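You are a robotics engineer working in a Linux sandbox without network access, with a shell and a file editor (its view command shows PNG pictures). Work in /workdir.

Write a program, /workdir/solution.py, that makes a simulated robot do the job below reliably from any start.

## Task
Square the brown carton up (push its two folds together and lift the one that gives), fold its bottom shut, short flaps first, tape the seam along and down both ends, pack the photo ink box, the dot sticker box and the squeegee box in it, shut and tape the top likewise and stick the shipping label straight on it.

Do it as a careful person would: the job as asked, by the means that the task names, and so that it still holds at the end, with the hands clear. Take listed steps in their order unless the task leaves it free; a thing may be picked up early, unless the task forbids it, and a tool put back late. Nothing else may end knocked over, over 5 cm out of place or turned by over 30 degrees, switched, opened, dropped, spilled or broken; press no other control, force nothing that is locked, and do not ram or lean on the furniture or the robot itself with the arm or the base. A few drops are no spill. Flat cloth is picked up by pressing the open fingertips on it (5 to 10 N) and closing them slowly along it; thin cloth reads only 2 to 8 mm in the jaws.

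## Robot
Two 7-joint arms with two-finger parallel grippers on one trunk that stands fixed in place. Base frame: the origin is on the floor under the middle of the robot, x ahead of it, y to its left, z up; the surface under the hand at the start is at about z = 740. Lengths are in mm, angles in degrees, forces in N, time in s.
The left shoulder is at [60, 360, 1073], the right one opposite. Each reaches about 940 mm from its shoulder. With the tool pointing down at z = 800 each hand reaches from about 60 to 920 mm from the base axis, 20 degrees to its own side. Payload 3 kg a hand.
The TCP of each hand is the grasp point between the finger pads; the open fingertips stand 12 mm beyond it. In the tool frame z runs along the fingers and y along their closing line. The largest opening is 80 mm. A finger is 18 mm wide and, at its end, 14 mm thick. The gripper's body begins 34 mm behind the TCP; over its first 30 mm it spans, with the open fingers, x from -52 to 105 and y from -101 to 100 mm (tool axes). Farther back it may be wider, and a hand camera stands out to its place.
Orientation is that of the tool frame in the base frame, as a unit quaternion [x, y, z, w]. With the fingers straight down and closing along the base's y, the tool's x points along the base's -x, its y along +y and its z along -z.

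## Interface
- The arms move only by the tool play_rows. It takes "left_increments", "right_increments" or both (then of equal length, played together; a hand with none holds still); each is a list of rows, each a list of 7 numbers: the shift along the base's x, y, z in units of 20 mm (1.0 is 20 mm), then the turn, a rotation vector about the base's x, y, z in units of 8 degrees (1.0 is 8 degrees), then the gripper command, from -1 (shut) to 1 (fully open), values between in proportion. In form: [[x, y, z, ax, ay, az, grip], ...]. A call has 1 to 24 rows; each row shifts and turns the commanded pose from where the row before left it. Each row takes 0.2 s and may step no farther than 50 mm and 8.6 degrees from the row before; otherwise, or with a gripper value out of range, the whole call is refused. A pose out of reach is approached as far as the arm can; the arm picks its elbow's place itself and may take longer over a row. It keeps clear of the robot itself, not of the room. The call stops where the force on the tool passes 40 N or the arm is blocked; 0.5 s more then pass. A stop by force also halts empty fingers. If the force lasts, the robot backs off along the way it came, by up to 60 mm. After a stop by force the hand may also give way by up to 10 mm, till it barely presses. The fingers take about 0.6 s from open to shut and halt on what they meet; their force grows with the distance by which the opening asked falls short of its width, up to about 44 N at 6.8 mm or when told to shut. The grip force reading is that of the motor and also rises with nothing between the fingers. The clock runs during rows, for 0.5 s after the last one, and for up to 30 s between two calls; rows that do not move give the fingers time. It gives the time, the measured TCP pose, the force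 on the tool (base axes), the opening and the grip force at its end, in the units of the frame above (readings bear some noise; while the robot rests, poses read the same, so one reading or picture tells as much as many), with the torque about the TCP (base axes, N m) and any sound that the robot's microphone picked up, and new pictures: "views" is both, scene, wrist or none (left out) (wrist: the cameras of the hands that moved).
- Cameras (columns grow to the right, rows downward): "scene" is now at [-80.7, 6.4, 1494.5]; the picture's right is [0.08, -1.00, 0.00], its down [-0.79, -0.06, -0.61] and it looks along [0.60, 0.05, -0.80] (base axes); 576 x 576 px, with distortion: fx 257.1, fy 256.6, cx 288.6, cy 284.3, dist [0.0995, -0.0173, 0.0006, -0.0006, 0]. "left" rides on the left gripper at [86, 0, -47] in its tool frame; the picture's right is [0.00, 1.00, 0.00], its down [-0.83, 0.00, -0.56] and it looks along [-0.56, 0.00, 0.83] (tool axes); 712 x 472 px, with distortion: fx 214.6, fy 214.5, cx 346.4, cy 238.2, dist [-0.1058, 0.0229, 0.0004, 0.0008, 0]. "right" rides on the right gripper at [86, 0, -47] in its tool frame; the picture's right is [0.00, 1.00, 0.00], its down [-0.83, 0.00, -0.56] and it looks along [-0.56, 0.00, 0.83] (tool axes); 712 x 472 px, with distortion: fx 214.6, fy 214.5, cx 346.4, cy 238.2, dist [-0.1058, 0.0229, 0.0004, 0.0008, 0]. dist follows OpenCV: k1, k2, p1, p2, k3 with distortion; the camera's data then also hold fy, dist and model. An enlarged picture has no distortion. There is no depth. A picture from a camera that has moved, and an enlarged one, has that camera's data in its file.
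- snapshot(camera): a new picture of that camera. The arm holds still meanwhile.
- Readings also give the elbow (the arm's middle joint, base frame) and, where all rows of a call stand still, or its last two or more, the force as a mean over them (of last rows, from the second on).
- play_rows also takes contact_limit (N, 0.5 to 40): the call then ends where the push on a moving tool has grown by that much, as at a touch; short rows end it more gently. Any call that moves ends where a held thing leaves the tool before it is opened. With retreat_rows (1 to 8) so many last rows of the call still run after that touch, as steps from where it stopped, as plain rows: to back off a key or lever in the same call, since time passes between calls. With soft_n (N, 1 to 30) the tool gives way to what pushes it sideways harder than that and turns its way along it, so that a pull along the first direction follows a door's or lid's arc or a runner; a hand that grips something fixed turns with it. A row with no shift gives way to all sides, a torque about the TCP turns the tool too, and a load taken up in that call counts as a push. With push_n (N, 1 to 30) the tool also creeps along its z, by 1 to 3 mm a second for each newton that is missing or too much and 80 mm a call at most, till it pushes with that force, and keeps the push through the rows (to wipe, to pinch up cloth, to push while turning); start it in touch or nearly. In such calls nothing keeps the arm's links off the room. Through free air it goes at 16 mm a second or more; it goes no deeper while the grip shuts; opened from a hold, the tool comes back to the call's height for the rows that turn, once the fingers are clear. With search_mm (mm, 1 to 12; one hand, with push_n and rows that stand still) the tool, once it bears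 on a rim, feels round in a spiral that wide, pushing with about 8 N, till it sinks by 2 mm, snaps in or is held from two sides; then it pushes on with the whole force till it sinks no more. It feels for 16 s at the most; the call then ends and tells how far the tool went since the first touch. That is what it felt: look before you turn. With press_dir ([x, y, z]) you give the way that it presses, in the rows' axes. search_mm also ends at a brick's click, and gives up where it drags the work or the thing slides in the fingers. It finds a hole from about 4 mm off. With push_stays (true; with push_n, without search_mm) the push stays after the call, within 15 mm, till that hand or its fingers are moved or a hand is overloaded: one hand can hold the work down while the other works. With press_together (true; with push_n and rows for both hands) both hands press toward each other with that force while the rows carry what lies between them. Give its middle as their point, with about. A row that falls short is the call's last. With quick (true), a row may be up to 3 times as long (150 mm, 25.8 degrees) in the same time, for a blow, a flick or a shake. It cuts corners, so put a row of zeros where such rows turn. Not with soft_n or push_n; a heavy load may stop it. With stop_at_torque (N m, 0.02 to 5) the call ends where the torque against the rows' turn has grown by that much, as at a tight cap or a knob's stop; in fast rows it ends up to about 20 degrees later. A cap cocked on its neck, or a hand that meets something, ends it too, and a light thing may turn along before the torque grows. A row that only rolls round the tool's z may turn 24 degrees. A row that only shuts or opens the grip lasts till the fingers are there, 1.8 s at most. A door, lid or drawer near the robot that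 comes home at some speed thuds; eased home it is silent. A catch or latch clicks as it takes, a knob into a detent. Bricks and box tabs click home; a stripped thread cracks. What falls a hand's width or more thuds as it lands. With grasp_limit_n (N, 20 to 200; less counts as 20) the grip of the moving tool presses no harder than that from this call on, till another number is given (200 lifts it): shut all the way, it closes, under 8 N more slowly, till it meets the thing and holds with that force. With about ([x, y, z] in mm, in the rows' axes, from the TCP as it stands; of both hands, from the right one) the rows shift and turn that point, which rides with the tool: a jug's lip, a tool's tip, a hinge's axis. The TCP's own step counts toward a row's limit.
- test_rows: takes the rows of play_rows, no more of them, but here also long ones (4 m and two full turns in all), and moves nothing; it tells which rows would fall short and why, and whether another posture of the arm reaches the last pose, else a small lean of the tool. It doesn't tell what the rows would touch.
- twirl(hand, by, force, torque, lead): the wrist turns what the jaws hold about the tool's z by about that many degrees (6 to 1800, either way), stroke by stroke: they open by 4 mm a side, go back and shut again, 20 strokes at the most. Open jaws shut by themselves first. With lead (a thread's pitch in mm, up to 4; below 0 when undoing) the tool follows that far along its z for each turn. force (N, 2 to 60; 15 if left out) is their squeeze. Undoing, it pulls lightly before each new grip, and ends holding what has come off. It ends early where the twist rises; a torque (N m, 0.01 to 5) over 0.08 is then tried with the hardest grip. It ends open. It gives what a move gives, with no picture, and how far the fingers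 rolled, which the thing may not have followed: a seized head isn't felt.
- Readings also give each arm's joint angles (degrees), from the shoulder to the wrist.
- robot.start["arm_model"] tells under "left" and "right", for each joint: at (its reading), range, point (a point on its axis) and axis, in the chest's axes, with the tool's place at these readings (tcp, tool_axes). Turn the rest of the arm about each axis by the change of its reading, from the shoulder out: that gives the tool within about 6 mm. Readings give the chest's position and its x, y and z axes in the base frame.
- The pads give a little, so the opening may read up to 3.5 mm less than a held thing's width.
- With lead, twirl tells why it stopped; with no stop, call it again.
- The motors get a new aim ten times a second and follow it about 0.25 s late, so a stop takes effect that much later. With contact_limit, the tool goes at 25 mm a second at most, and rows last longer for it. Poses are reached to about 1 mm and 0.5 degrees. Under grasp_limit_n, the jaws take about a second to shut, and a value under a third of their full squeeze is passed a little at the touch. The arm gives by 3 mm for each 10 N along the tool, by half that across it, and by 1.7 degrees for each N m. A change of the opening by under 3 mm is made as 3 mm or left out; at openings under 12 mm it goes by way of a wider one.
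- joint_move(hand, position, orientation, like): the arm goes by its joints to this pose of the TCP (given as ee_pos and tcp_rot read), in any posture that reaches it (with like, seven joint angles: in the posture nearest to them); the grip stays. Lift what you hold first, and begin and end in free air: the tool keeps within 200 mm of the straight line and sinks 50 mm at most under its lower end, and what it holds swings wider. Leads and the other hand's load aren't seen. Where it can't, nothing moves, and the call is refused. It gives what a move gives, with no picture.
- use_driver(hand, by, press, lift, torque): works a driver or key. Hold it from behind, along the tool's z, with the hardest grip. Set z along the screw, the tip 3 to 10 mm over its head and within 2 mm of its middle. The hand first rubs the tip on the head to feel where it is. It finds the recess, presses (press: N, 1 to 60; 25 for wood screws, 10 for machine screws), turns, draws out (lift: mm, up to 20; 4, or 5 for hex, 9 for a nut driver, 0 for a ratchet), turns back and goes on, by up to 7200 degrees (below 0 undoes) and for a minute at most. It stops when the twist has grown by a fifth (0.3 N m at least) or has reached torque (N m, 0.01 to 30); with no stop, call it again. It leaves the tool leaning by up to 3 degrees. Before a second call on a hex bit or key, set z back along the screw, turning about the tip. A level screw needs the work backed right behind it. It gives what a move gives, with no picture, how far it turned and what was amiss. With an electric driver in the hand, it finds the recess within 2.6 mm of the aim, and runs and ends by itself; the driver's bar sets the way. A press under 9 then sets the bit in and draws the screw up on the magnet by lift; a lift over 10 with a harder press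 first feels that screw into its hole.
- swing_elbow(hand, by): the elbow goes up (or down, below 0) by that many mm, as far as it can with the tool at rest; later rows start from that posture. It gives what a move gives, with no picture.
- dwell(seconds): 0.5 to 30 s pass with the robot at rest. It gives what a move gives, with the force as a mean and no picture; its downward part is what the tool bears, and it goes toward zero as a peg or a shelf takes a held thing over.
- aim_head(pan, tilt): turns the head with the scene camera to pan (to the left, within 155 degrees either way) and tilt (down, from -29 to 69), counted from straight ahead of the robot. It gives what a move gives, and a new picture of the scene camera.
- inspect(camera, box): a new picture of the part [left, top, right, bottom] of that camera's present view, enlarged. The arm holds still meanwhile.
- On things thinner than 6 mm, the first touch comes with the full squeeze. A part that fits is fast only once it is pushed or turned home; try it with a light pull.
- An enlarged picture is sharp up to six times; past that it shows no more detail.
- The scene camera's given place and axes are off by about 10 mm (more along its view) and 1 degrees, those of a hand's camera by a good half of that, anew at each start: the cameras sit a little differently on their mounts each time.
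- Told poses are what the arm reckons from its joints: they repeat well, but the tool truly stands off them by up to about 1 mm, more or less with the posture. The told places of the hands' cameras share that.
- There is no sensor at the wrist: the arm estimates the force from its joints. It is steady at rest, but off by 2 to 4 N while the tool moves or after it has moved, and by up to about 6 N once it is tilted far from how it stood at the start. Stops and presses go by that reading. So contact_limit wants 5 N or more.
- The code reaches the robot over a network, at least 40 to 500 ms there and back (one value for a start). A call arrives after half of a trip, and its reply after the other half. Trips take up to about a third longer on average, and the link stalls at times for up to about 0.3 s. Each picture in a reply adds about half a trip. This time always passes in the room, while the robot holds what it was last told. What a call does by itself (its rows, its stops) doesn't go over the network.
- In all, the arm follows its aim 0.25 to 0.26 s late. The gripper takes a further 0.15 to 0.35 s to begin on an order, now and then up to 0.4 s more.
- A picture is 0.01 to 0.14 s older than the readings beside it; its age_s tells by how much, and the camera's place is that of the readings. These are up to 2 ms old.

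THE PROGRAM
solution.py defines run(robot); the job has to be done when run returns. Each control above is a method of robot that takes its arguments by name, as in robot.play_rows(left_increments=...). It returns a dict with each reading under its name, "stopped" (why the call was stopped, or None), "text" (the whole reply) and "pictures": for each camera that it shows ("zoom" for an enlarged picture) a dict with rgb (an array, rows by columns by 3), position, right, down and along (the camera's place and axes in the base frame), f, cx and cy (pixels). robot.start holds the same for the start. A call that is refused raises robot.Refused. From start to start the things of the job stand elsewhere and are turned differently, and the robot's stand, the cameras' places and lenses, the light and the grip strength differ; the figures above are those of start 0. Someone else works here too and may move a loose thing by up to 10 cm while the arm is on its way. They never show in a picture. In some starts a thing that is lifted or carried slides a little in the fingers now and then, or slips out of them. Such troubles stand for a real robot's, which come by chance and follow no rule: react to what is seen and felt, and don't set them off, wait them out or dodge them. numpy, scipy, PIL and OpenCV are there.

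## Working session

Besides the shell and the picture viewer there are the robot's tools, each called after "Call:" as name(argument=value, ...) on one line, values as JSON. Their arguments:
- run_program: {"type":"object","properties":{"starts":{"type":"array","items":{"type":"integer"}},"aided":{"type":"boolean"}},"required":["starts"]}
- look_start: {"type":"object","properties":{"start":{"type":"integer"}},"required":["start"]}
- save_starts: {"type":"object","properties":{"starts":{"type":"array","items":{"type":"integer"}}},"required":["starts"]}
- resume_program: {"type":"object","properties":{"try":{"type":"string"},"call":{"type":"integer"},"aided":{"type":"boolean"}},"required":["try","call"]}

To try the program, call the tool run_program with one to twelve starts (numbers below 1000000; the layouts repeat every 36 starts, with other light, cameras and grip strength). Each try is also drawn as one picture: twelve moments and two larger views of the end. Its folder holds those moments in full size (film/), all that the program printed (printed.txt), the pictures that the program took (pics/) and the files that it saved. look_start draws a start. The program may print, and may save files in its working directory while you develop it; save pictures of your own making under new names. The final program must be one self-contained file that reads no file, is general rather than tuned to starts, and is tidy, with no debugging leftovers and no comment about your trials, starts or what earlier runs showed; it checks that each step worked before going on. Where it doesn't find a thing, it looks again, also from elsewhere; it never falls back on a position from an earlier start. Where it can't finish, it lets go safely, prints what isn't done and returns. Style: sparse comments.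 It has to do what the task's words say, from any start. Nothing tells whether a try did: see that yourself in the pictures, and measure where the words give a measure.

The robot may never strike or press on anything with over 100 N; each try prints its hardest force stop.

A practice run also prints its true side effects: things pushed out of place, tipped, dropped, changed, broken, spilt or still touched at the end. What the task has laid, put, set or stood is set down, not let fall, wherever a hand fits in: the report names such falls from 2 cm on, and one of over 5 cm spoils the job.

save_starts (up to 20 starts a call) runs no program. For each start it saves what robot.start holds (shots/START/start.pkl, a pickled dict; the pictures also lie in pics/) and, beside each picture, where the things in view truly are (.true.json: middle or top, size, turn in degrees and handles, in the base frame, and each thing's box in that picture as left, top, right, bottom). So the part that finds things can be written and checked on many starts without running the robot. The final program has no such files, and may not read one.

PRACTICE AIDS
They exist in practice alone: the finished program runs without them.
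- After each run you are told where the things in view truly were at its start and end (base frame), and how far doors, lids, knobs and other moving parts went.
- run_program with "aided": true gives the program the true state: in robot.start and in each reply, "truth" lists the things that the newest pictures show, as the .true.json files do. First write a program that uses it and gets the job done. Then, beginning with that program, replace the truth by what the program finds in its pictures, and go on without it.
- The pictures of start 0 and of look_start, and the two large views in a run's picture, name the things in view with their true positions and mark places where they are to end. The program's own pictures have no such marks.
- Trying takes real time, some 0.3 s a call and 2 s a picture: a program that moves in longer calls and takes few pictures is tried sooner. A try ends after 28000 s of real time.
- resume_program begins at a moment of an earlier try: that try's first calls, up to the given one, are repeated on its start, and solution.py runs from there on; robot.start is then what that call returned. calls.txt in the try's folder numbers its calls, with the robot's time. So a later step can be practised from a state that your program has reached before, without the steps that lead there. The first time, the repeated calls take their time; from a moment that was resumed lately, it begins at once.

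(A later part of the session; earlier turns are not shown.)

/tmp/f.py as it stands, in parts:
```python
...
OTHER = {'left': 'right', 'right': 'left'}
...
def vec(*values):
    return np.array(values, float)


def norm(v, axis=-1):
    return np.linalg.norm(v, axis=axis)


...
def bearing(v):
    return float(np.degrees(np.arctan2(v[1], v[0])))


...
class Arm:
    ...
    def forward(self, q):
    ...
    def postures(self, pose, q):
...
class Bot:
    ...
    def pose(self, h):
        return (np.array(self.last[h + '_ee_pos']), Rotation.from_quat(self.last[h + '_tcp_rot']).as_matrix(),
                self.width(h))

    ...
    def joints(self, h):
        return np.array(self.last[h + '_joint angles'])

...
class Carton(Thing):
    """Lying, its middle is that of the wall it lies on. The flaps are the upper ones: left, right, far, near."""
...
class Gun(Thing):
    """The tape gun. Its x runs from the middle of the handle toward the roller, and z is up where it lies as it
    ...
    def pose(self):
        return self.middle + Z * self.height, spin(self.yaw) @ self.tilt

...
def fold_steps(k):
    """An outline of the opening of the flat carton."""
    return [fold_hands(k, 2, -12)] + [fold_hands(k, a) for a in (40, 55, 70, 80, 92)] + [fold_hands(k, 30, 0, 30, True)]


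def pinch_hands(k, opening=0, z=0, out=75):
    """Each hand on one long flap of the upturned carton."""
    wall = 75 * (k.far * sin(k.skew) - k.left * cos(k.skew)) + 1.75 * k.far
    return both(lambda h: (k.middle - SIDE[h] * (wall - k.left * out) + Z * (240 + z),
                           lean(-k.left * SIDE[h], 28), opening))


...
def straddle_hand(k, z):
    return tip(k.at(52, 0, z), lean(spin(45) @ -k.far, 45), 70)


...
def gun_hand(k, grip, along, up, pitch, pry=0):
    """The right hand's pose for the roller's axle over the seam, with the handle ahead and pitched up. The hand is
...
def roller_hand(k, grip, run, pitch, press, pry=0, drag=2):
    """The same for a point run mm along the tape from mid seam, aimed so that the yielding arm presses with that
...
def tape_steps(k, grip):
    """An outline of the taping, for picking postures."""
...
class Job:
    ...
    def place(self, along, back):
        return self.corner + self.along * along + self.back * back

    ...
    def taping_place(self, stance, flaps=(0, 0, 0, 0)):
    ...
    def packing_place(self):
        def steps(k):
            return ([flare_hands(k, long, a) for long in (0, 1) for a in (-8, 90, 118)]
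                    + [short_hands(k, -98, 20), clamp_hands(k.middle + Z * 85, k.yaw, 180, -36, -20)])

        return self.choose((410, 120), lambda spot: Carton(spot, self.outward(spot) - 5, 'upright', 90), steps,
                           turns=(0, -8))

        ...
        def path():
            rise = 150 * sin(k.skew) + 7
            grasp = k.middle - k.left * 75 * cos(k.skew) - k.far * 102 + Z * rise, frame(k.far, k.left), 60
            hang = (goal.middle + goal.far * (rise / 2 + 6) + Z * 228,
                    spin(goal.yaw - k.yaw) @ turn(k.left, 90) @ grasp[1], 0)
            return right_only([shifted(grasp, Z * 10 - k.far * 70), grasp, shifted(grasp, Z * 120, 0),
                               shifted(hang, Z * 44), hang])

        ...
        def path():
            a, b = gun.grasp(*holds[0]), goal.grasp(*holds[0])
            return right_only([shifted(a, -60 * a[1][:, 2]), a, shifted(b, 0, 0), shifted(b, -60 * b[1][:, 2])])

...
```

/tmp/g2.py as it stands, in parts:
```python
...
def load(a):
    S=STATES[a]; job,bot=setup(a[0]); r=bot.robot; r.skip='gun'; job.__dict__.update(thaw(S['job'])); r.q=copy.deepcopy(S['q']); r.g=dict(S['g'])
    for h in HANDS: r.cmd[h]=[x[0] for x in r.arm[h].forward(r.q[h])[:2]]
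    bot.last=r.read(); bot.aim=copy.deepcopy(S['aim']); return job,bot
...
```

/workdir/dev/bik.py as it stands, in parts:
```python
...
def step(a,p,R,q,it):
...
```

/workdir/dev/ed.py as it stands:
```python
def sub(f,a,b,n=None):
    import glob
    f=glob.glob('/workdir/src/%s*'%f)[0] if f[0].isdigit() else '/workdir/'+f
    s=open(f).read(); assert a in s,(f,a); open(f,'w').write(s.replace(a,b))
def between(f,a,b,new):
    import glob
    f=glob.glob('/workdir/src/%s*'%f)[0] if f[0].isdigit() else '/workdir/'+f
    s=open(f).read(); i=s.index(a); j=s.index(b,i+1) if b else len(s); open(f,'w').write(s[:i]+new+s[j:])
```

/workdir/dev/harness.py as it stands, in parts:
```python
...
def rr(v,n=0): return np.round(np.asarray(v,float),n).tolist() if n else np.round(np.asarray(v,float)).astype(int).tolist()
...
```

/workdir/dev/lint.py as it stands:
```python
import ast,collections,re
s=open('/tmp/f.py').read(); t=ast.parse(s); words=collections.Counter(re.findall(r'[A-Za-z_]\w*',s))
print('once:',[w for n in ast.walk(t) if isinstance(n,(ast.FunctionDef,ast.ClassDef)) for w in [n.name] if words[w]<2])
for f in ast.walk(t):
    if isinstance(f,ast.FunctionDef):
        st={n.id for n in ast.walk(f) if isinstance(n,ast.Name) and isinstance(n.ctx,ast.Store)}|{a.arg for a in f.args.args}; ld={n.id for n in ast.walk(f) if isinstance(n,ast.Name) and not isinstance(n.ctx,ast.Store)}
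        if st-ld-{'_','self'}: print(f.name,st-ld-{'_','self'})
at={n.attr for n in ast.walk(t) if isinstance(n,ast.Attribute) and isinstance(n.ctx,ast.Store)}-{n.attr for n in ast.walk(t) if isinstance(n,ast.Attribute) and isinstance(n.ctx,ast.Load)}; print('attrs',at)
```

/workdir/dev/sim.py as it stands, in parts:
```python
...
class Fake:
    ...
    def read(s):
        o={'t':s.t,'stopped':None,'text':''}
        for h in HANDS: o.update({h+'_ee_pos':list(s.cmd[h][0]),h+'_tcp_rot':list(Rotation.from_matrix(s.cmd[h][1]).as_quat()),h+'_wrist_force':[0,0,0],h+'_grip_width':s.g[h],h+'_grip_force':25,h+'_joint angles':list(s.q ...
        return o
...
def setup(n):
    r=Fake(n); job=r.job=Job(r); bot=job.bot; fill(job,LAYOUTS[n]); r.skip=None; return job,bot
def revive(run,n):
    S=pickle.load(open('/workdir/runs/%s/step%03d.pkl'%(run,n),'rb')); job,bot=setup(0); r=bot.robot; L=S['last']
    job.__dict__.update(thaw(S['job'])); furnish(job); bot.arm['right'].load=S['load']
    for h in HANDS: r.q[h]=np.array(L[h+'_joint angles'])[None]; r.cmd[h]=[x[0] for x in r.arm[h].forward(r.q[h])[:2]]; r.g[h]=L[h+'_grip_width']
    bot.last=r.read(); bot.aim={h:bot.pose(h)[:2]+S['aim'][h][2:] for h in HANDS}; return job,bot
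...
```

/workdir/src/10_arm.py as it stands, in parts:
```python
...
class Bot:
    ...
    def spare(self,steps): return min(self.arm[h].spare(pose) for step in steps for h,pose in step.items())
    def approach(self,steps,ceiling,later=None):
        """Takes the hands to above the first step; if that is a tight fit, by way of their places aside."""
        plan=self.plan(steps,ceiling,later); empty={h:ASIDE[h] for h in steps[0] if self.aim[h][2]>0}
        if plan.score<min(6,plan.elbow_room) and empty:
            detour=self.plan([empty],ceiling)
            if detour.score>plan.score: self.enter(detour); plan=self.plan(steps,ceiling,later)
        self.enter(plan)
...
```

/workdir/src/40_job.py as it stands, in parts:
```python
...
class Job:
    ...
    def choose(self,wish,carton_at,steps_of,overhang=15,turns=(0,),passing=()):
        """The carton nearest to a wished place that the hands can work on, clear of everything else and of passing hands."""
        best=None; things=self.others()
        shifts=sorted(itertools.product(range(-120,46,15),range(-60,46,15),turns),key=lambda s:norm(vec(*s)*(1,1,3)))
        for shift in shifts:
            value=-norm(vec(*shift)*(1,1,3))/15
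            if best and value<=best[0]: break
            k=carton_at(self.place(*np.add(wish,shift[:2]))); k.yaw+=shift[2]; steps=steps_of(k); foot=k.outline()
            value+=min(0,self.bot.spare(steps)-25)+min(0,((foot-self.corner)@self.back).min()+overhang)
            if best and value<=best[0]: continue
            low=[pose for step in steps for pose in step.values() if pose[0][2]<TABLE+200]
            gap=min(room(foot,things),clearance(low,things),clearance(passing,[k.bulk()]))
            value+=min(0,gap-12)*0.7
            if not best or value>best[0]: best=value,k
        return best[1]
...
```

```bash
cd /workdir; export OMP_NUM_THREADS=1 OPENBLAS_NUM_THREADS=1; cat > /tmp/e35.py <<'E'
import sys
LIB=1
exec(open('/workdir/dev/sim.py').read())
from PIL import Image,ImageDraw
job,bot=revive('083_start215',143); k=job.carton; L,Rr=bot.arm['left'],bot.arm['right']
R='/workdir/runs/098_start467/'; c=json.load(open(R+'pics/000_scene.json'))
def proj(P):
    A=np.column_stack([c[x] for x in ('right','down','along')]); l=(P-c['position'])@A; x=l[:,:2]/l[:,2:]; r2=(x*x).sum(1,keepdims=True)
    return (x*(1+.0995*r2-.0173*r2*r2)*c['f']+(c['cx'],c['cy']))*900/576,l[:,2]
im=Image.open(R+'film/07_201s.png').crop((120,0,520,400)).resize((900,900),Image.LANCZOS).convert('RGB'); d=ImageDraw.Draw(im)
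j=json.load(open(R+'pics/182_left.json')); A=np.column_stack([j[x] for x in ('right','down','along')])
C=np.array([[0,1,0],[-.829,0,-.559],[-.559,0,.829]]).T; Rt=A@C.T; pose=(np.array(j['position'])-Rt@vec(86,0,-47),Rt,70); print(pose[0],straddle_hand(k,-6)[0])
Q=L.postures(pose,bot.joints('left')); Q=Q[np.argsort(Q[:,0])]
for i,q in enumerate(Q):
    st=L.forward(q[None]); P=st[2][0]; W=st[3][0]; px,z=proj(np.array([P[3]+65*W[3],P[3]-65*W[3],P[5]])); print(i,rr(q),P[3].round(),px.round().tolist())
    for p in px[:2]: d.text(tuple(p),str(i),fill=(255,0,0))
m=Image.new('RGB',(1800,900)); m.paste(im,(0,0)); m.paste(Image.open('/workdir/runs/083_start215/film/05_186s.png').crop((120,0,520,400)).resize((900,900),Image.LANCZOS),(900,0)); m.save('/workdir/pics/m.png')
E
python3 /tmp/e35.py
```

```text
[543.  -22.8 934.5] [538.  -25.  927.6]
0 [-113, -27, 138, 116, 77, 63, -126] [ 187.  200. 1328.] [[230.0, 264.0], [338.0, 351.0], [441.0, 327.0]]
1 [-106, -30, 130, 116, 80, 67, -127] [ 178.  182. 1320.] [[246.0, 274.0], [356.0, 369.0], [441.0, 327.0]]
2 [-95, -40, 116, 115, 89, 77, -128] [ 155.  139. 1294.] [[293.0, 310.0], [397.0, 415.0], [442.0, 326.0]]
3 [-89, -51, 106, 116, 97, 87, -127] [ 137.  100. 1256.] [[344.0, 356.0], [427.0, 456.0], [442.0, 327.0]]
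4 [-86, -64, 97, 116, 106, 99, -126] [ 122.   67. 1202.] [[394.0, 411.0], [447.0, 492.0], [440.0, 328.0]]
5 [-85, -76, 92, 117, 115, 109, -122] [ 115.   47. 1149.] [[425.0, 454.0], [453.0, 513.0], [439.0, 329.0]]
6 [-85, -85, 88, 118, 123, 115, -119] [ 113.   39. 1106.] [[441.0, 480.0], [452.0, 524.0], [437.0, 331.0]]
7 [-44, 93, 87, 117, -65, 52, -43] [ 343.  521. 1051.] [[233.0, 411.0], [195.0, 356.0], [411.0, 349.0]]
8 [-42, 75, 79, 119, -46, 38, -53] [ 343.  509. 1139.] [[204.0, 373.0], [175.0, 315.0], [412.0, 350.0]]
9 [-41, 66, 76, 120, -33, 33, -61] [ 338.  493. 1181.] [[191.0, 353.0], [168.0, 295.0], [413.0, 349.0]]
10 [-39, 61, 74, 121, -24, 31, -66] [ 333.  481. 1205.] [[184.0, 340.0], [164.0, 284.0], [415.0, 349.0]]
11 [-37, 55, 72, 122, -13, 29, -74] [ 326.  463. 1233.] [[177.0, 325.0], [162.0, 271.0], [417.0, 348.0]]
12 [-36, 51, 70, 122, -4, 29, -80] [ 320.  450. 1250.] [[173.0, 315.0], [162.0, 263.0], [419.0, 347.0]]
13 [-34, 47, 68, 122, 4, 29, -86] [ 313.  436. 1265.] [[169.0, 305.0], [163.0, 257.0], [421.0, 345.0]]
14 [-30, 41, 65, 122, 16, 30, -94] [ 301.  412. 1288.] [[165.0, 290.0], [167.0, 249.0], [424.0, 342.0]]
15 [-24, 35, 59, 121, 28, 32, -102] [ 287.  385. 1306.] [[163.0, 276.0], [177.0, 245.0], [428.0, 339.0]]
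16 [-19, 32, 54, 120, 36, 34, -107] [ 277.  366. 1317.] [[163.0, 267.0], [187.0, 246.0], [430.0, 337.0]]
17 [-7, 25, 40, 119, 47, 39, -114] [ 258.  331. 1331.] [[167.0, 255.0], [210.0, 254.0], [434.0, 334.0]]
18 [7, 22, 24, 118, 55, 44, -118] [ 242.  302. 1338.] [[173.0, 249.0], [234.0, 267.0], [436.0, 332.0]]
19 [19, 21, 12, 117, 60, 47, -120] [ 232.  284. 1340.] [[179.0, 247.0], [251.0, 278.0], [438.0, 331.0]]
20 [29, 20, 1, 117, 63, 50, -122] [ 224.  268. 1340.] [[185.0, 246.0], [267.0, 289.0], [438.0, 330.0]]
21 [39, 21, -10, 117, 66, 53, -123] [ 216.  253. 1340.] [[192.0, 247.0], [282.0, 301.0], [439.0, 329.0]]
22 [45, 21, -17, 117, 69, 55, -124] [ 210.  243. 1339.] [[198.0, 249.0], [292.0, 310.0], [440.0, 329.0]]
23 [59, 24, -33, 116, 74, 60, -126] [ 196.  217. 1333.] [[215.0, 256.0], [319.0, 333.0], [440.0, 328.0]]
24 [69, 27, -44, 116, 78, 64, -127] [ 185.  196. 1326.] [[233.0, 266.0], [342.0, 355.0], [441.0, 327.0]]
25 [77, 32, -54, 116, 82, 69, -127] [ 172.  171. 1315.] [[257.0, 281.0], [367.0, 380.0], [441.0, 327.0]]
26 [82, 37, -61, 116, 87, 74, -128] [ 161.  150. 1302.] [[280.0, 299.0], [387.0, 403.0], [442.0, 327.0]]
27 [89, 46, -71, 116, 94, 83, -128] [ 143.  114. 1272.] [[325.0, 338.0], [417.0, 441.0], [442.0, 327.0]]
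28 [95, 94, -96, 119, 131, 122, -115] [ 115.   38. 1061.] [[450.0, 502.0], [447.0, 531.0], [434.0, 333.0]]
29 [95, 84, -92, 118, 122, 115, -119] [ 113.   40. 1108.] [[440.0, 479.0], [452.0, 524.0], [437.0, 331.0]]
30 [136, -93, -94, 117, -65, 51, -43] [ 344.  521. 1054.] [[232.0, 410.0], [194.0, 354.0], [411.0, 349.0]]
31 [136, -85, -97, 118, -57, 45, -47] [ 345.  518. 1093.] [[219.0, 394.0], [185.0, 337.0], [412.0, 350.0]]
32 [138, -75, -101, 119, -45, 38, -53] [ 343.  508. 1142.] [[203.0, 372.0], [174.0, 314.0], [412.0, 350.0]]
33 [140, -66, -104, 120, -32, 33, -62] [ 337.  491. 1185.] [[190.0, 351.0], [167.0, 293.0], [414.0, 349.0]]
```

View /workdir/pics/m.png

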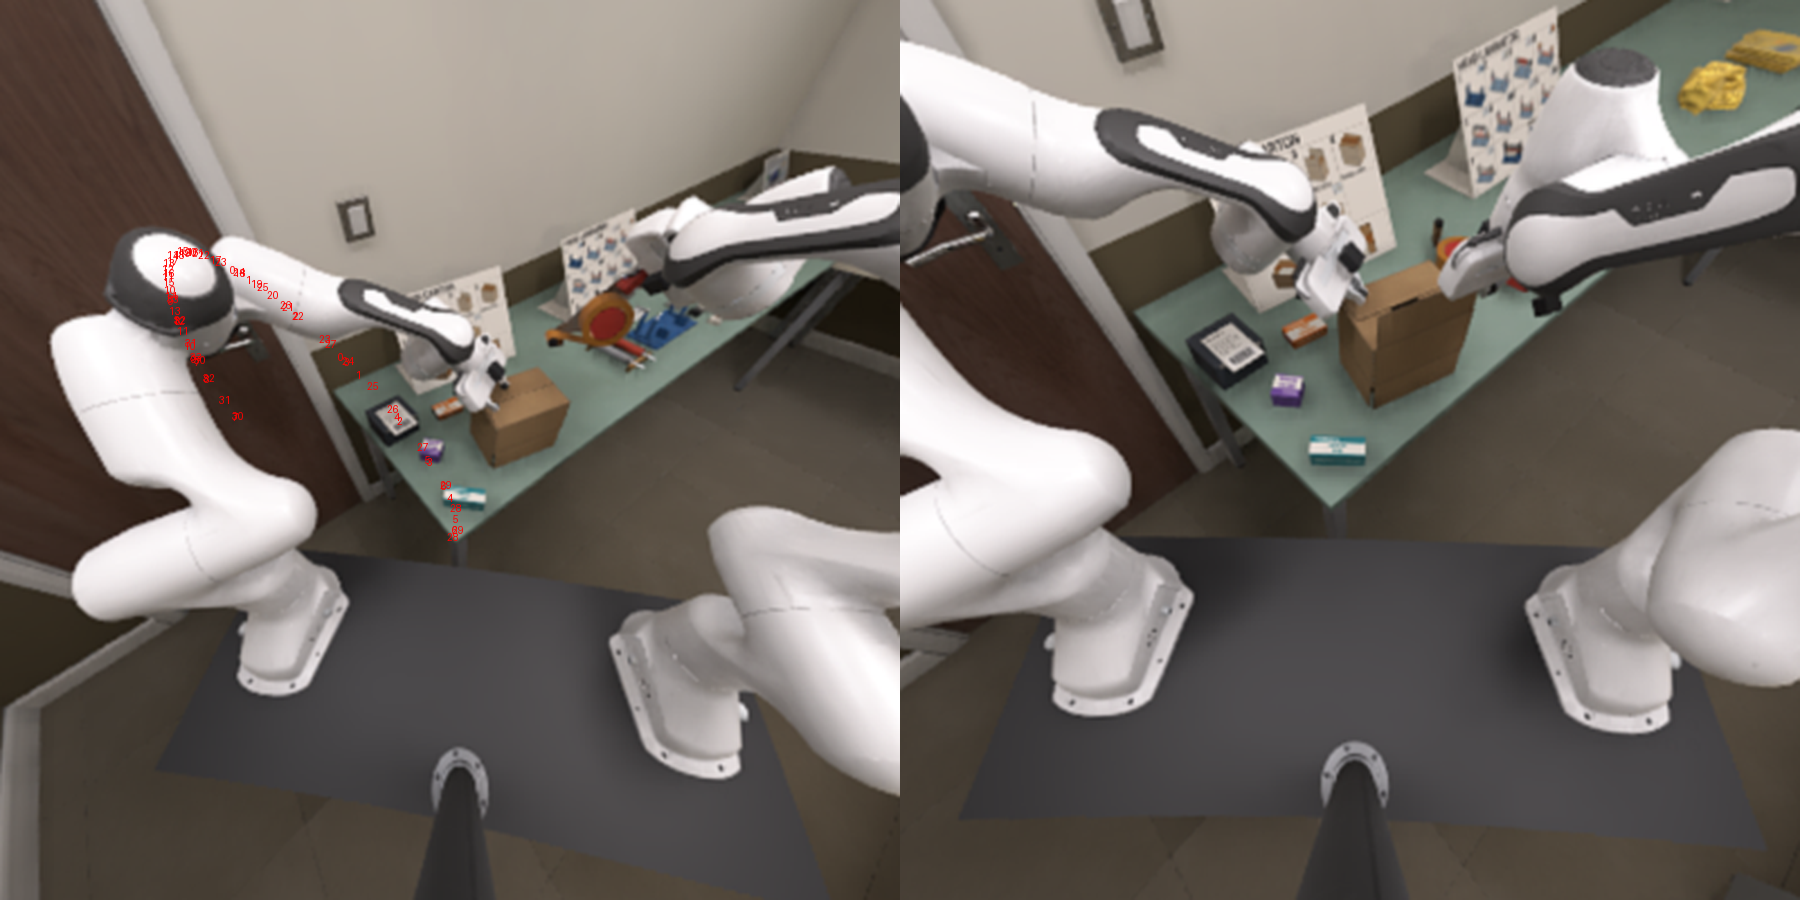

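```bash
cd /workdir; export OMP_NUM_THREADS=1 OPENBLAS_NUM_THREADS=1; cat > /tmp/f35.py <<'E'
import sys
LIB=1
exec(open('/workdir/dev/sim.py').read())
def one(n):
    job,bot=setup(n); out=[]; sh=bot.arm['left'].points[1]
    for stance in ('inverted','upright'):
        k=job.taping_place(stance); d=k.middle-job.corner
        g=[norm(s['right'][0]-260*s['right'][1][:,2]-sh) for s in tape_steps(k,Gun.GRIP) if 'right' in s]
        g+=[norm(p[0]-260*p[1][:,2]-sh) for p in (gun_hand(k,Gun.GRIP,133,-2,24),roller_hand(k,Gun.GRIP,180,24,8))]
        out.append('%s (%d,%d) yaw %d: %s'%(rr(k.middle[:2]),d@job.along,d@job.back,k.yaw,rr(g[6:])))
    return min(g),n,out
from multiprocessing import Pool
for g,n,o in sorted(Pool(2).map(one,range(36)))[:14]: print(n,*o,sep=' | ')
E
time python3 /tmp/f35.py
```

```text
35 | [562, -76] (340,165) yaw -59: [393, 211, 226, 300, 474, 688, 208, 229] | [562, -76] (340,165) yaw -59: [369, 221, 258, 277, 440, 663, 218, 251]
3 | [597, -41] (340,165) yaw -55: [398, 216, 231, 304, 478, 692, 213, 234] | [597, -41] (340,165) yaw -55: [374, 226, 262, 282, 445, 667, 222, 255]
0 | [562, -147] (340,165) yaw -64: [435, 257, 270, 342, 513, 730, 254, 274] | [562, -147] (340,165) yaw -64: [413, 265, 297, 322, 482, 706, 262, 293]
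15 | [562, -147] (340,165) yaw -64: [435, 257, 270, 342, 513, 730, 254, 274] | [562, -147] (340,165) yaw -64: [413, 265, 297, 322, 482, 706, 262, 293]
7 | [562, -147] (340,165) yaw -64: [435, 257, 270, 342, 513, 730, 254, 274] | [562, -147] (340,165) yaw -64: [413, 265, 297, 322, 483, 706, 262, 293]
17 | [562, -147] (340,165) yaw -64: [436, 257, 271, 342, 514, 730, 254, 275] | [562, -147] (340,165) yaw -64: [413, 265, 298, 322, 483, 707, 262, 293]
18 | [597, -112] (340,165) yaw -60: [437, 258, 272, 343, 514, 731, 255, 276] | [597, -112] (340,165) yaw -60: [414, 266, 298, 323, 484, 708, 263, 294]
19 | [597, -112] (340,165) yaw -60: [437, 258, 272, 343, 515, 732, 255, 276] | [597, -112] (340,165) yaw -60: [415, 266, 299, 323, 484, 708, 263, 294]
10 | [597, -112] (340,165) yaw -60: [437, 258, 272, 343, 515, 732, 255, 276] | [597, -112] (340,165) yaw -60: [415, 267, 299, 323, 484, 708, 263, 294]
16 | [530, -158] (325,135) yaw -66: [423, 243, 257, 330, 502, 718, 241, 261] | [562, -168] (355,150) yaw -65: [428, 279, 310, 336, 496, 720, 276, 306]
4 | [597, -182] (340,165) yaw -64: [480, 305, 317, 387, 556, 775, 302, 322] | [597, -182] (340,165) yaw -64: [460, 312, 340, 369, 527, 752, 308, 338]
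27 | [597, -182] (340,165) yaw -64: [480, 305, 317, 387, 556, 775, 302, 322] | [597, -182] (340,165) yaw -64: [460, 312, 340, 369, 527, 752, 308, 338]
29 | [587, -193] (339,150) yaw -65: [480, 305, 317, 387, 556, 775, 302, 322] | [597, -182] (340,165) yaw -64: [460, 312, 341, 369, 527, 752, 309, 338]
14 | [633, -147] (340,165) yaw -60: [481, 306, 319, 388, 557, 776, 303, 324] | [633, -147] (340,165) yaw -60: [461, 313, 342, 371, 529, 754, 310, 339]
real	0m6.204s
user	0m9.676s
sys	0m0.182s
```

```bash
cd /workdir; export OMP_NUM_THREADS=1 OPENBLAS_NUM_THREADS=1; grep -n "choose(" src/*.py | cut -c1-200; cat > /tmp/g35.py <<'E'
import sys
LIB=1
exec(open('/workdir/dev/sim.py').read())
def one(n):
    job,bot=setup(n); out=[]
    for k in (job.taping_place('inverted'),job.taping_place('upright'),job.packing_place()):
        d=k.middle-job.corner; out.append('(%d,%d,%d)'%(round(d@job.along),round(d@job.back),k.yaw))
    return n,out
from multiprocessing import Pool
for n,o in Pool(2).map(one,range(36)): print(n,*o)
E
python3 /tmp/g35.py > /tmp/before.txt
python3 - <<'E'
import sys; sys.path.insert(0,'/workdir/dev')
from ed import *
sub('10',"""    def approach(self,steps,ceiling,later=None):""","""    def shoulder_room(self,steps):
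        \"\"\"How near the back of a wrist comes to the middle of the other arm's shoulder.\"\"\"
        return min(norm(p-260*R[:,2]-self.arm[OTHER[h]].points[1]) for step in steps for h,(p,R,_) in step.items())
    def approach(self,steps,ceiling,later=None):""")
sub('40',"""+min(0,((foot-self.corner)@self.back).min()+overhang)
""","""+min(0,((foot-self.corner)@self.back).min()+overhang)
            value+=min(0,self.bot.shoulder_room(steps)-240)
""")
E
python3 /tmp/g35.py > /tmp/after.txt; diff /tmp/before.txt /tmp/after.txt; diff -r src bak098
```

```text
src/40_job.py:22:    def choose(self,wish,carton_at,steps_of,overhang=15,turns=(0,),passing=()):
src/40_job.py:42:        return self.choose((340,165),lambda spot:Carton(spot,self.outward(spot)-19,stance,90,flaps),steps)
src/40_job.py:45:        return self.choose((410,120),lambda spot:Carton(spot,self.outward(spot)-5,'upright',90),steps,turns=(0,-8))
src/40_job.py:125:        goal=self.goal=self.choose((360,130),lambda spot:Carton(spot,bearing(self.along)),fold_steps,50,(0,-6,-12))
src/40_job.py:152:        goal=self.goal=self.choose((375,150),lambda spot:k.like(middle=spot,stance='inverted',skew=k.skew+6),lambda c:[pinch_hands(c),pinch_hands(c,34,55,55)],0)
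src/70_label.py:10:            self.slide(self.choose((spot@self.along+50,spot@self.back),lambda middle:k.like(middle=middle),steps,passing=passing))
4c4
< 3 (340,165,-55) (340,165,-55) (395,120,-45)
---
> 3 (370,165,-56) (355,180,-54) (395,120,-45)
36c36
< 35 (340,165,-59) (340,165,-59) (410,120,-49)
---
> 35 (370,180,-58) (370,165,-60) (410,120,-49)
diff -r src/10_arm.py bak098/10_arm.py
269,271d268
<     def shoulder_room(self,steps):
<         """How near the back of a wrist comes to the middle of the other arm's shoulder."""
<         return min(norm(p-260*R[:,2]-self.arm[OTHER[h]].points[1]) for step in steps for h,(p,R,_) in step.items())
diff -r src/40_job.py bak098/40_job.py
31d30
<             value+=min(0,self.bot.shoulder_room(steps)-240)
```

```bash
cd /workdir; export OMP_NUM_THREADS=1 OPENBLAS_NUM_THREADS=1; sed -n 1,16p src/70_label.py; cat > /tmp/h35.py <<'E'
import sys
LIB=1
exec(open('/workdir/dev/sim.py').read())
rows=[]
for n in range(36):
    job,bot=setup(n)
    a=min(bot.shoulder_room(fold_steps(Carton(job.place(360+x,130+y),bearing(job.along)+t))) for x in (-120,45) for y in (-60,45) for t in (0,-12))
    b=min(bot.shoulder_room([pinch_hands(c),pinch_hands(c,34,55,55)]) for x in (-120,45) for y in (-60,45) for s in (50,90) for c in [Carton(job.place(375+x,150+y),bearing(job.along),'inverted',s)])
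    rows.append((round(a),round(b),n))
print(sorted(rows)[:4],sorted(r[1:] for r in rows)[:4])
E
python3 /tmp/h35.py; time python3 dev/sim.py 35,3 22
```

```text
    # --- Labelling ---
    def make_room(self,feeder):
        """Slides the carton out of the way of the hand that fetches the label."""
        k=self.carton; passing=[feeder_hand(feeder,1,x,z,40) for x,z in ((-20,0),(16,0),(-25,72))]
        def steps(c): return [clamp_hands(c.middle+Z*70,c.yaw,180,-46,-30),dict(left=lay_hand(c,1,38,22),right=dab_hand(c,-42,0))]
        for _ in range(3):
            if clearance(passing,[k.bulk()])>8: return
            spot=k.middle-self.corner
            self.slide(self.choose((spot@self.along+50,spot@self.back),lambda middle:k.like(middle=middle),steps,passing=passing))
        raise Trouble('the carton is in the way of the label')
    def bare_shares(self,feeder,views):
        """How much of the label's place on the feeder shows dark, by view."""
        points=[feeder.middle+spin(feeder.yaw)@vec(x,y,LABEL_HEIGHT) for x in range(-30,31,10) for y in range(-35,26,10)]
        return shares(views,np.array(points),Z,lambda tone:tone[:,2]<-0.5)
    def peel(self):
[(319, 289, 1), (319, 289, 2), (365, 334, 13), (366, 334, 5)] [(289, 1), (289, 2), (334, 5), (334, 8)]
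35 [205, 47]
3 [240, 83] tidy[(re:squ 20 20 (re:pho 20 20 m25 g85 e0 ltable18 j0]
real	1m15.838s
user	2m17.158s
sys	0m0.929s
```

```bash
cd /workdir; python3 dev/final.py /tmp/f.py; python3 dev/lint.py | tail -5; python3 dev/final.py; diff solution.py solution_098.py; python3 -c "import solution"
```

```text
2583 lines 118398 chars
once: []
scan {'score'}
attrs set()
2583 lines 118398 chars
607,611d606
<     def shoulder_room(self, steps):
<         """How near the back of a wrist comes to the middle of the other arm's shoulder."""
<         return min(norm(p - 260 * R[:, 2] - self.arm[OTHER[h]].points[1]) for step in steps
<                    for h, (p, R, _) in step.items())
< 
1513d1507
<             value += min(0, self.bot.shoulder_room(steps) - 240)
```

Call:
run_program(starts=[469,473,503,471,539,477,479,481,485,488,494,499])

```text
start 469: the program ran to its end; ended at 867 s after 496 calls; force stops 0; side effects: none; picture: runs/099_start469/film.png
truly, at the start (base frame, mm): brown carton middle [562.0, -244.0, 742.0], turned -45.0 degrees; photo ink box middle [346.0, -192.0, 761.0], turned -134.0 degrees; brown carton inside top [531.0, -275.0, 818.0], turned -45.0 degrees; dot sticker box middle [436.0, -50.0, 759.0], turned -100.0 degrees; squeegee box middle [716.0, -85.0, 752.0], turned 94.0 degrees; shipping label middle [548.0, 11.0, 815.0], turned -45.0 degrees; label feeder middle [566.0, 29.0, 777.0], turned -45.0 degrees; brown carton back bottom flap middle [605.0, -413.0, 751.0], turned to 0.0 degrees (shut 90.0, open 0.0); brown carton front bottom flap middle [499.0, -307.0, 742.0], turned to 0.0 degrees (shut 90.0, open 0.0); brown carton left bottom flap middle [481.0, -283.0, 748.0], turned to 0.0 degrees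 (shut 90.0, open 0.0); brown carton back wall middle [668.0, -350.0, 751.0], turned to 178.0 degrees (shut 90.0, open 0.0); brown carton left wall middle [541.0, -223.0, 748.0], turned to 2.0 degrees (shut 90.0, open 0.0); brown carton back top flap middle [731.0, -287.0, 751.0], turned to 0.0 degrees (shut 90.0, open 0.0); brown carton front top flap middle [625.0, -181.0, 742.0], turned to 0.0 degrees (shut 90.0, open 0.0); brown carton left top flap middle [601.0, -163.0, 748.0], turned to 0.0 degrees (shut 90.0, open 0.0); door lever middle [609.0, 483.0, 1021.0], turned to -0.0 degrees (shut 0.0, open 40.0)
truly, at the end (base frame, mm): brown carton middle [605.0, -222.0, 792.0], turned -69.0 degrees; shipping label middle [501.0, -267.0, 845.0], turned -160.0 degrees; door lever middle [609.0, 483.0, 1021.0], turned to -0.0 degrees (shut 0.0, open 40.0); brown carton right top flap middle [557.0, -317.0, 839.0], turned to 89.9 degrees (shut 90.0, open 0.0); brown carton right wall middle [572.0, -352.0, 792.0], turned to 87.4 degrees (shut 90.0, open 0.0); brown carton back top flap middle [499.0, -268.0, 843.0], turned to 90.2 degrees (shut 90.0, open 0.0); door middle [404.0, 687.0, 999.0], turned to 0.0 degrees (shut 0.0, open 100.0); brown carton back wall middle [464.0, -282.0, 792.0], turned to 92.6 degrees (shut 90.0, open 0.0); brown carton front top flap middle [569.0, -235.0, 843.0], turned to 90.2 degrees (shut 90.0, open 0.0); brown carton left top flap middle [512.0, -187.0, 839.0], turned to 89.9 degrees (shut 90.0, open 0.0)
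truly, parts that move: brown carton back bottom flap turns from 90 (shut) to 0 (open) degrees: 0 at the start, -1.9 to 90.3 on the way, 90 at the end; brown carton front bottom flap turns from 90 (shut) to 0 (open) degrees: 0 at the start, -3.2 to 90.3 on the way, 90 at the end; brown carton left bottom flap turns from 90 (shut) to 0 (open) degrees: 0 at the start, -2.7 to 122.7 on the way, 89.7 at the end; brown carton back wall turns from 90 (shut) to 0 (open) degrees: 178 at the start, 46.5 to 178 on the way, 92.6 at the end; brown carton left wall turns from 90 (shut) to 0 (open) degrees: 2 at the start, 2 to 133.5 on the way, 87.4 at the end; brown carton back top flap turns from 90 (shut) to 0 (open) degrees: 0 at the start, -116.2 to 90.3 on the way, 90.2 at the end; brown carton front top flap turns from 90 (shut) to 0 (open) degrees: 0 at the start, -122.3 to 90.3 on the way, 90.2 at the end; brown carton left top flap turns from 90 (shut) to 0 (open) degrees: 0 at the start, -121.4 to 125.5 on the way, 89.9 at the end
The carton is packed, taped and labelled.

start 473: the program ran to its end; ended at 768 s after 536 calls; force stops 0; side effects: none; picture: runs/099_start473/film.png
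truly, at the start (base frame, mm): brown carton middle [563.0, -90.0, 742.0], turned -42.0 degrees; photo ink box middle [356.0, -49.0, 761.0], turned 55.0 degrees; brown carton inside top [533.0, -124.0, 818.0], turned -42.0 degrees; dot sticker box middle [460.0, 61.0, 759.0], turned -20.0 degrees; squeegee box middle [743.0, -20.0, 752.0], turned -47.0 degrees; shipping label middle [567.0, 115.0, 815.0], turned -36.0 degrees; label feeder middle [583.0, 136.0, 777.0], turned -36.0 degrees; brown carton back bottom flap middle [615.0, -257.0, 751.0], turned to 0.0 degrees (shut 90.0, open 0.0); brown carton front bottom flap middle [504.0, -156.0, 742.0], turned to 0.0 degrees (shut 90.0, open 0.0); brown carton left bottom flap middle [484.0, -133.0, 748.0], turned to 0.0 degrees (shut 90.0, open 0.0); brown carton left top flap middle [598.0, -7.0, 748.0], turned to 0.0 degrees (shut 90.0, open 0.0); brown carton back wall middle [674.0, -191.0, 751.0], turned to 178.0 degrees (shut 90.0, open 0.0); brown carton front top flap middle [623.0, -25.0, 742.0], turned to 0.0 degrees (shut 90.0, open 0.0); brown carton left wall middle [541.0, -70.0, 748.0], turned to 2.0 degrees (shut 90.0, open 0.0); door lever middle [609.0, 554.0, 1021.0], turned to -0.0 degrees (shut 0.0, open 40.0); brown carton back top flap middle [734.0, -125.0, 751.0], turned to 0.0 degrees (shut 90.0, open 0.0)
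truly, at the end (base frame, mm): brown carton middle [635.0, -181.0, 792.0], turned -66.0 degrees; shipping label middle [533.0, -230.0, 845.0], turned -156.0 degrees; door lever middle [609.0, 554.0, 1021.0], turned to -0.0 degrees (shut 0.0, open 40.0); brown carton right top flap middle [593.0, -279.0, 839.0], turned to 89.9 degrees (shut 90.0, open 0.0); brown carton right wall middle [610.0, -313.0, 792.0], turned to 87.4 degrees (shut 90.0, open 0.0); brown carton back top flap middle [533.0, -234.0, 843.0], turned to 90.2 degrees (shut 90.0, open 0.0); brown carton back wall middle [498.0, -250.0, 792.0], turned to 92.6 degrees (shut 90.0, open 0.0); door middle [404.0, 758.0, 999.0], turned to 0.0 degrees (shut 0.0, open 100.0); brown carton front top flap middle [600.0, -197.0, 843.0], turned to 90.2 degrees (shut 90.0, open 0.0); brown carton left top flap middle [540.0, -152.0, 839.0], turned to 89.9 degrees (shut 90.0, open 0.0)
truly, parts that move: brown carton back bottom flap turns from 90 (shut) to 0 (open) degrees: 0 at the start, -1.8 to 90.3 on the way, 90 at the end; brown carton front bottom flap turns from 90 (shut) to 0 (open) degrees: 0 at the start, -2.4 to 90.3 on the way, 90 at the end; brown carton left bottom flap turns from 90 (shut) to 0 (open) degrees: 0 at the start, -3.6 to 124.6 on the way, 89.7 at the end; brown carton left top flap turns from 90 (shut) to 0 (open) degrees: 0 at the start, -121.1 to 126.7 on the way, 89.9 at the end; brown carton back wall turns from 90 (shut) to 0 (open) degrees: 178 at the start, 46.1 to 178 on the way, 92.6 at the end; brown carton front top flap turns from 90 (shut) to 0 (open) degrees: 0 at the start, -122.2 to 90.3 on the way, 90.2 at the end; brown carton left wall turns from 90 (shut) to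 0 (open) degrees: 2 at the start, 2 to 133.9 on the way, 87.4 at the end; door lever turns from 0 (shut) to 40 (open) degrees: -0 at the start, -0 to -0 on the way, -0 at the end
The carton is packed, taped and labelled.

start 503: the program ran to its end; ended at 837 s after 489 calls; force stops 0; side effects: none; picture: runs/099_start503/film.png
truly, at the start (base frame, mm): brown carton middle [577.0, -63.0, 742.0], turned -22.0 degrees; photo ink box middle [331.0, 43.0, 761.0], turned -90.0 degrees; brown carton inside top [560.0, -104.0, 818.0], turned -22.0 degrees; dot sticker box middle [476.0, 154.0, 759.0], turned 85.0 degrees; squeegee box middle [658.0, 134.0, 752.0], turned -54.0 degrees; shipping label middle [545.0, 268.0, 815.0], turned -45.0 degrees; label feeder middle [563.0, 287.0, 777.0], turned -45.0 degrees; brown carton left bottom flap middle [517.0, -130.0, 748.0], turned to 0.0 degrees (shut 90.0, open 0.0); brown carton front bottom flap middle [543.0, -145.0, 742.0], turned to 0.0 degrees (shut 90.0, open 0.0); brown carton left top flap middle [582.0, 27.0, 748.0], turned to 0.0 degrees (shut 90.0, open 0.0); brown carton left wall middle [549.0, -51.0, 748.0], turned to 2.0 degrees (shut 90.0, open 0.0); brown carton back bottom flap middle [682.0, -202.0, 751.0], turned to 0.0 degrees (shut 90.0, open 0.0); brown carton front top flap middle [611.0, 19.0, 742.0], turned to 0.0 degrees (shut 90.0, open 0.0); brown carton back wall middle [715.0, -120.0, 751.0], turned to 178.0 degrees (shut 90.0, open 0.0); brown carton back top flap middle [749.0, -38.0, 751.0], turned to 0.0 degrees (shut 90.0, open 0.0)
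truly, at the end (base frame, mm): brown carton middle [648.0, -56.0, 792.0], turned -58.0 degrees; shipping label middle [553.0, -116.0, 845.0], turned -149.0 degrees; door lever middle [609.0, 695.0, 1021.0], turned to -0.0 degrees (shut 0.0, open 40.0); label feeder middle [564.0, 287.0, 777.0], turned -45.0 degrees; brown carton right top flap middle [621.0, -159.0, 839.0], turned to 89.9 degrees (shut 90.0, open 0.0)
truly, parts that move: brown carton left bottom flap turns from 90 (shut) to 0 (open) degrees: 0 at the start, -2.8 to 121.3 on the way, 89.7 at the end; brown carton front bottom flap turns from 90 (shut) to 0 (open) degrees: 0 at the start, -3 to 90.3 on the way, 90 at the end; brown carton left top flap turns from 90 (shut) to 0 (open) degrees: 0 at the start, -118.5 to 123.1 on the way, 89.9 at the end; brown carton left wall turns from 90 (shut) to 0 (open) degrees: 2 at the start, 2 to 133.4 on the way, 87.4 at the end; brown carton back bottom flap turns from 90 (shut) to 0 (open) degrees: 0 at the start, -1.8 to 90.3 on the way, 90 at the end; brown carton front top flap turns from 90 (shut) to 0 (open) degrees: 0 at the start, -124.2 to 90.3 on the way, 90.2 at the end; brown carton back wall turns from 90 (shut) to 0 (open) degrees: 178 at the start, 46.6 to 178 on the way, 92.6 at the end; brown carton back top flap turns from 90 (shut) to 0 (open) degrees: 0 at the start, -114 to 90.3 on the way, 90.2 at the end
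The carton is packed, taped and labelled.

start 471: the program ran to its end; ended at 872 s after 555 calls; force stops 0; side effects: none; picture: runs/099_start471/film.png
truly, at the start (base frame, mm): brown carton middle [618.0, -17.0, 742.0], turned -68.0 degrees; photo ink box middle [508.0, 138.0, 761.0], turned -166.0 degrees; brown carton inside top [577.0, -34.0, 818.0], turned -68.0 degrees; dot sticker box middle [474.0, 251.0, 759.0], turned -147.0 degrees; squeegee box middle [850.0, 36.0, 752.0], turned -173.0 degrees; shipping label middle [591.0, 281.0, 815.0], turned -30.0 degrees; brown carton back bottom flap middle [593.0, -189.0, 751.0], turned to 0.0 degrees (shut 90.0, open 0.0); brown carton back wall middle [675.0, -156.0, 751.0], turned to 178.0 degrees (shut 90.0, open 0.0); label feeder middle [604.0, 304.0, 777.0], turned -30.0 degrees; brown carton back top flap middle [757.0, -122.0, 751.0], turned to 0.0 degrees (shut 90.0, open 0.0); brown carton front bottom flap middle [536.0, -51.0, 742.0], turned to 0.0 degrees (shut 90.0, open 0.0); brown carton left bottom flap middle [528.0, -21.0, 748.0], turned to 0.0 degrees (shut 90.0, open 0.0); brown carton left wall middle [607.0, 11.0, 748.0], turned to 2.0 degrees (shut 90.0, open 0.0); brown carton front top flap middle [700.0, 17.0, 742.0], turned to 0.0 degrees (shut 90.0, open 0.0); brown carton left top flap middle [685.0, 43.0, 748.0], turned to 0.0 degrees (shut 90.0, open 0.0); red tape gun middle [910.0, -233.0, 769.0], turned 50.0 degrees
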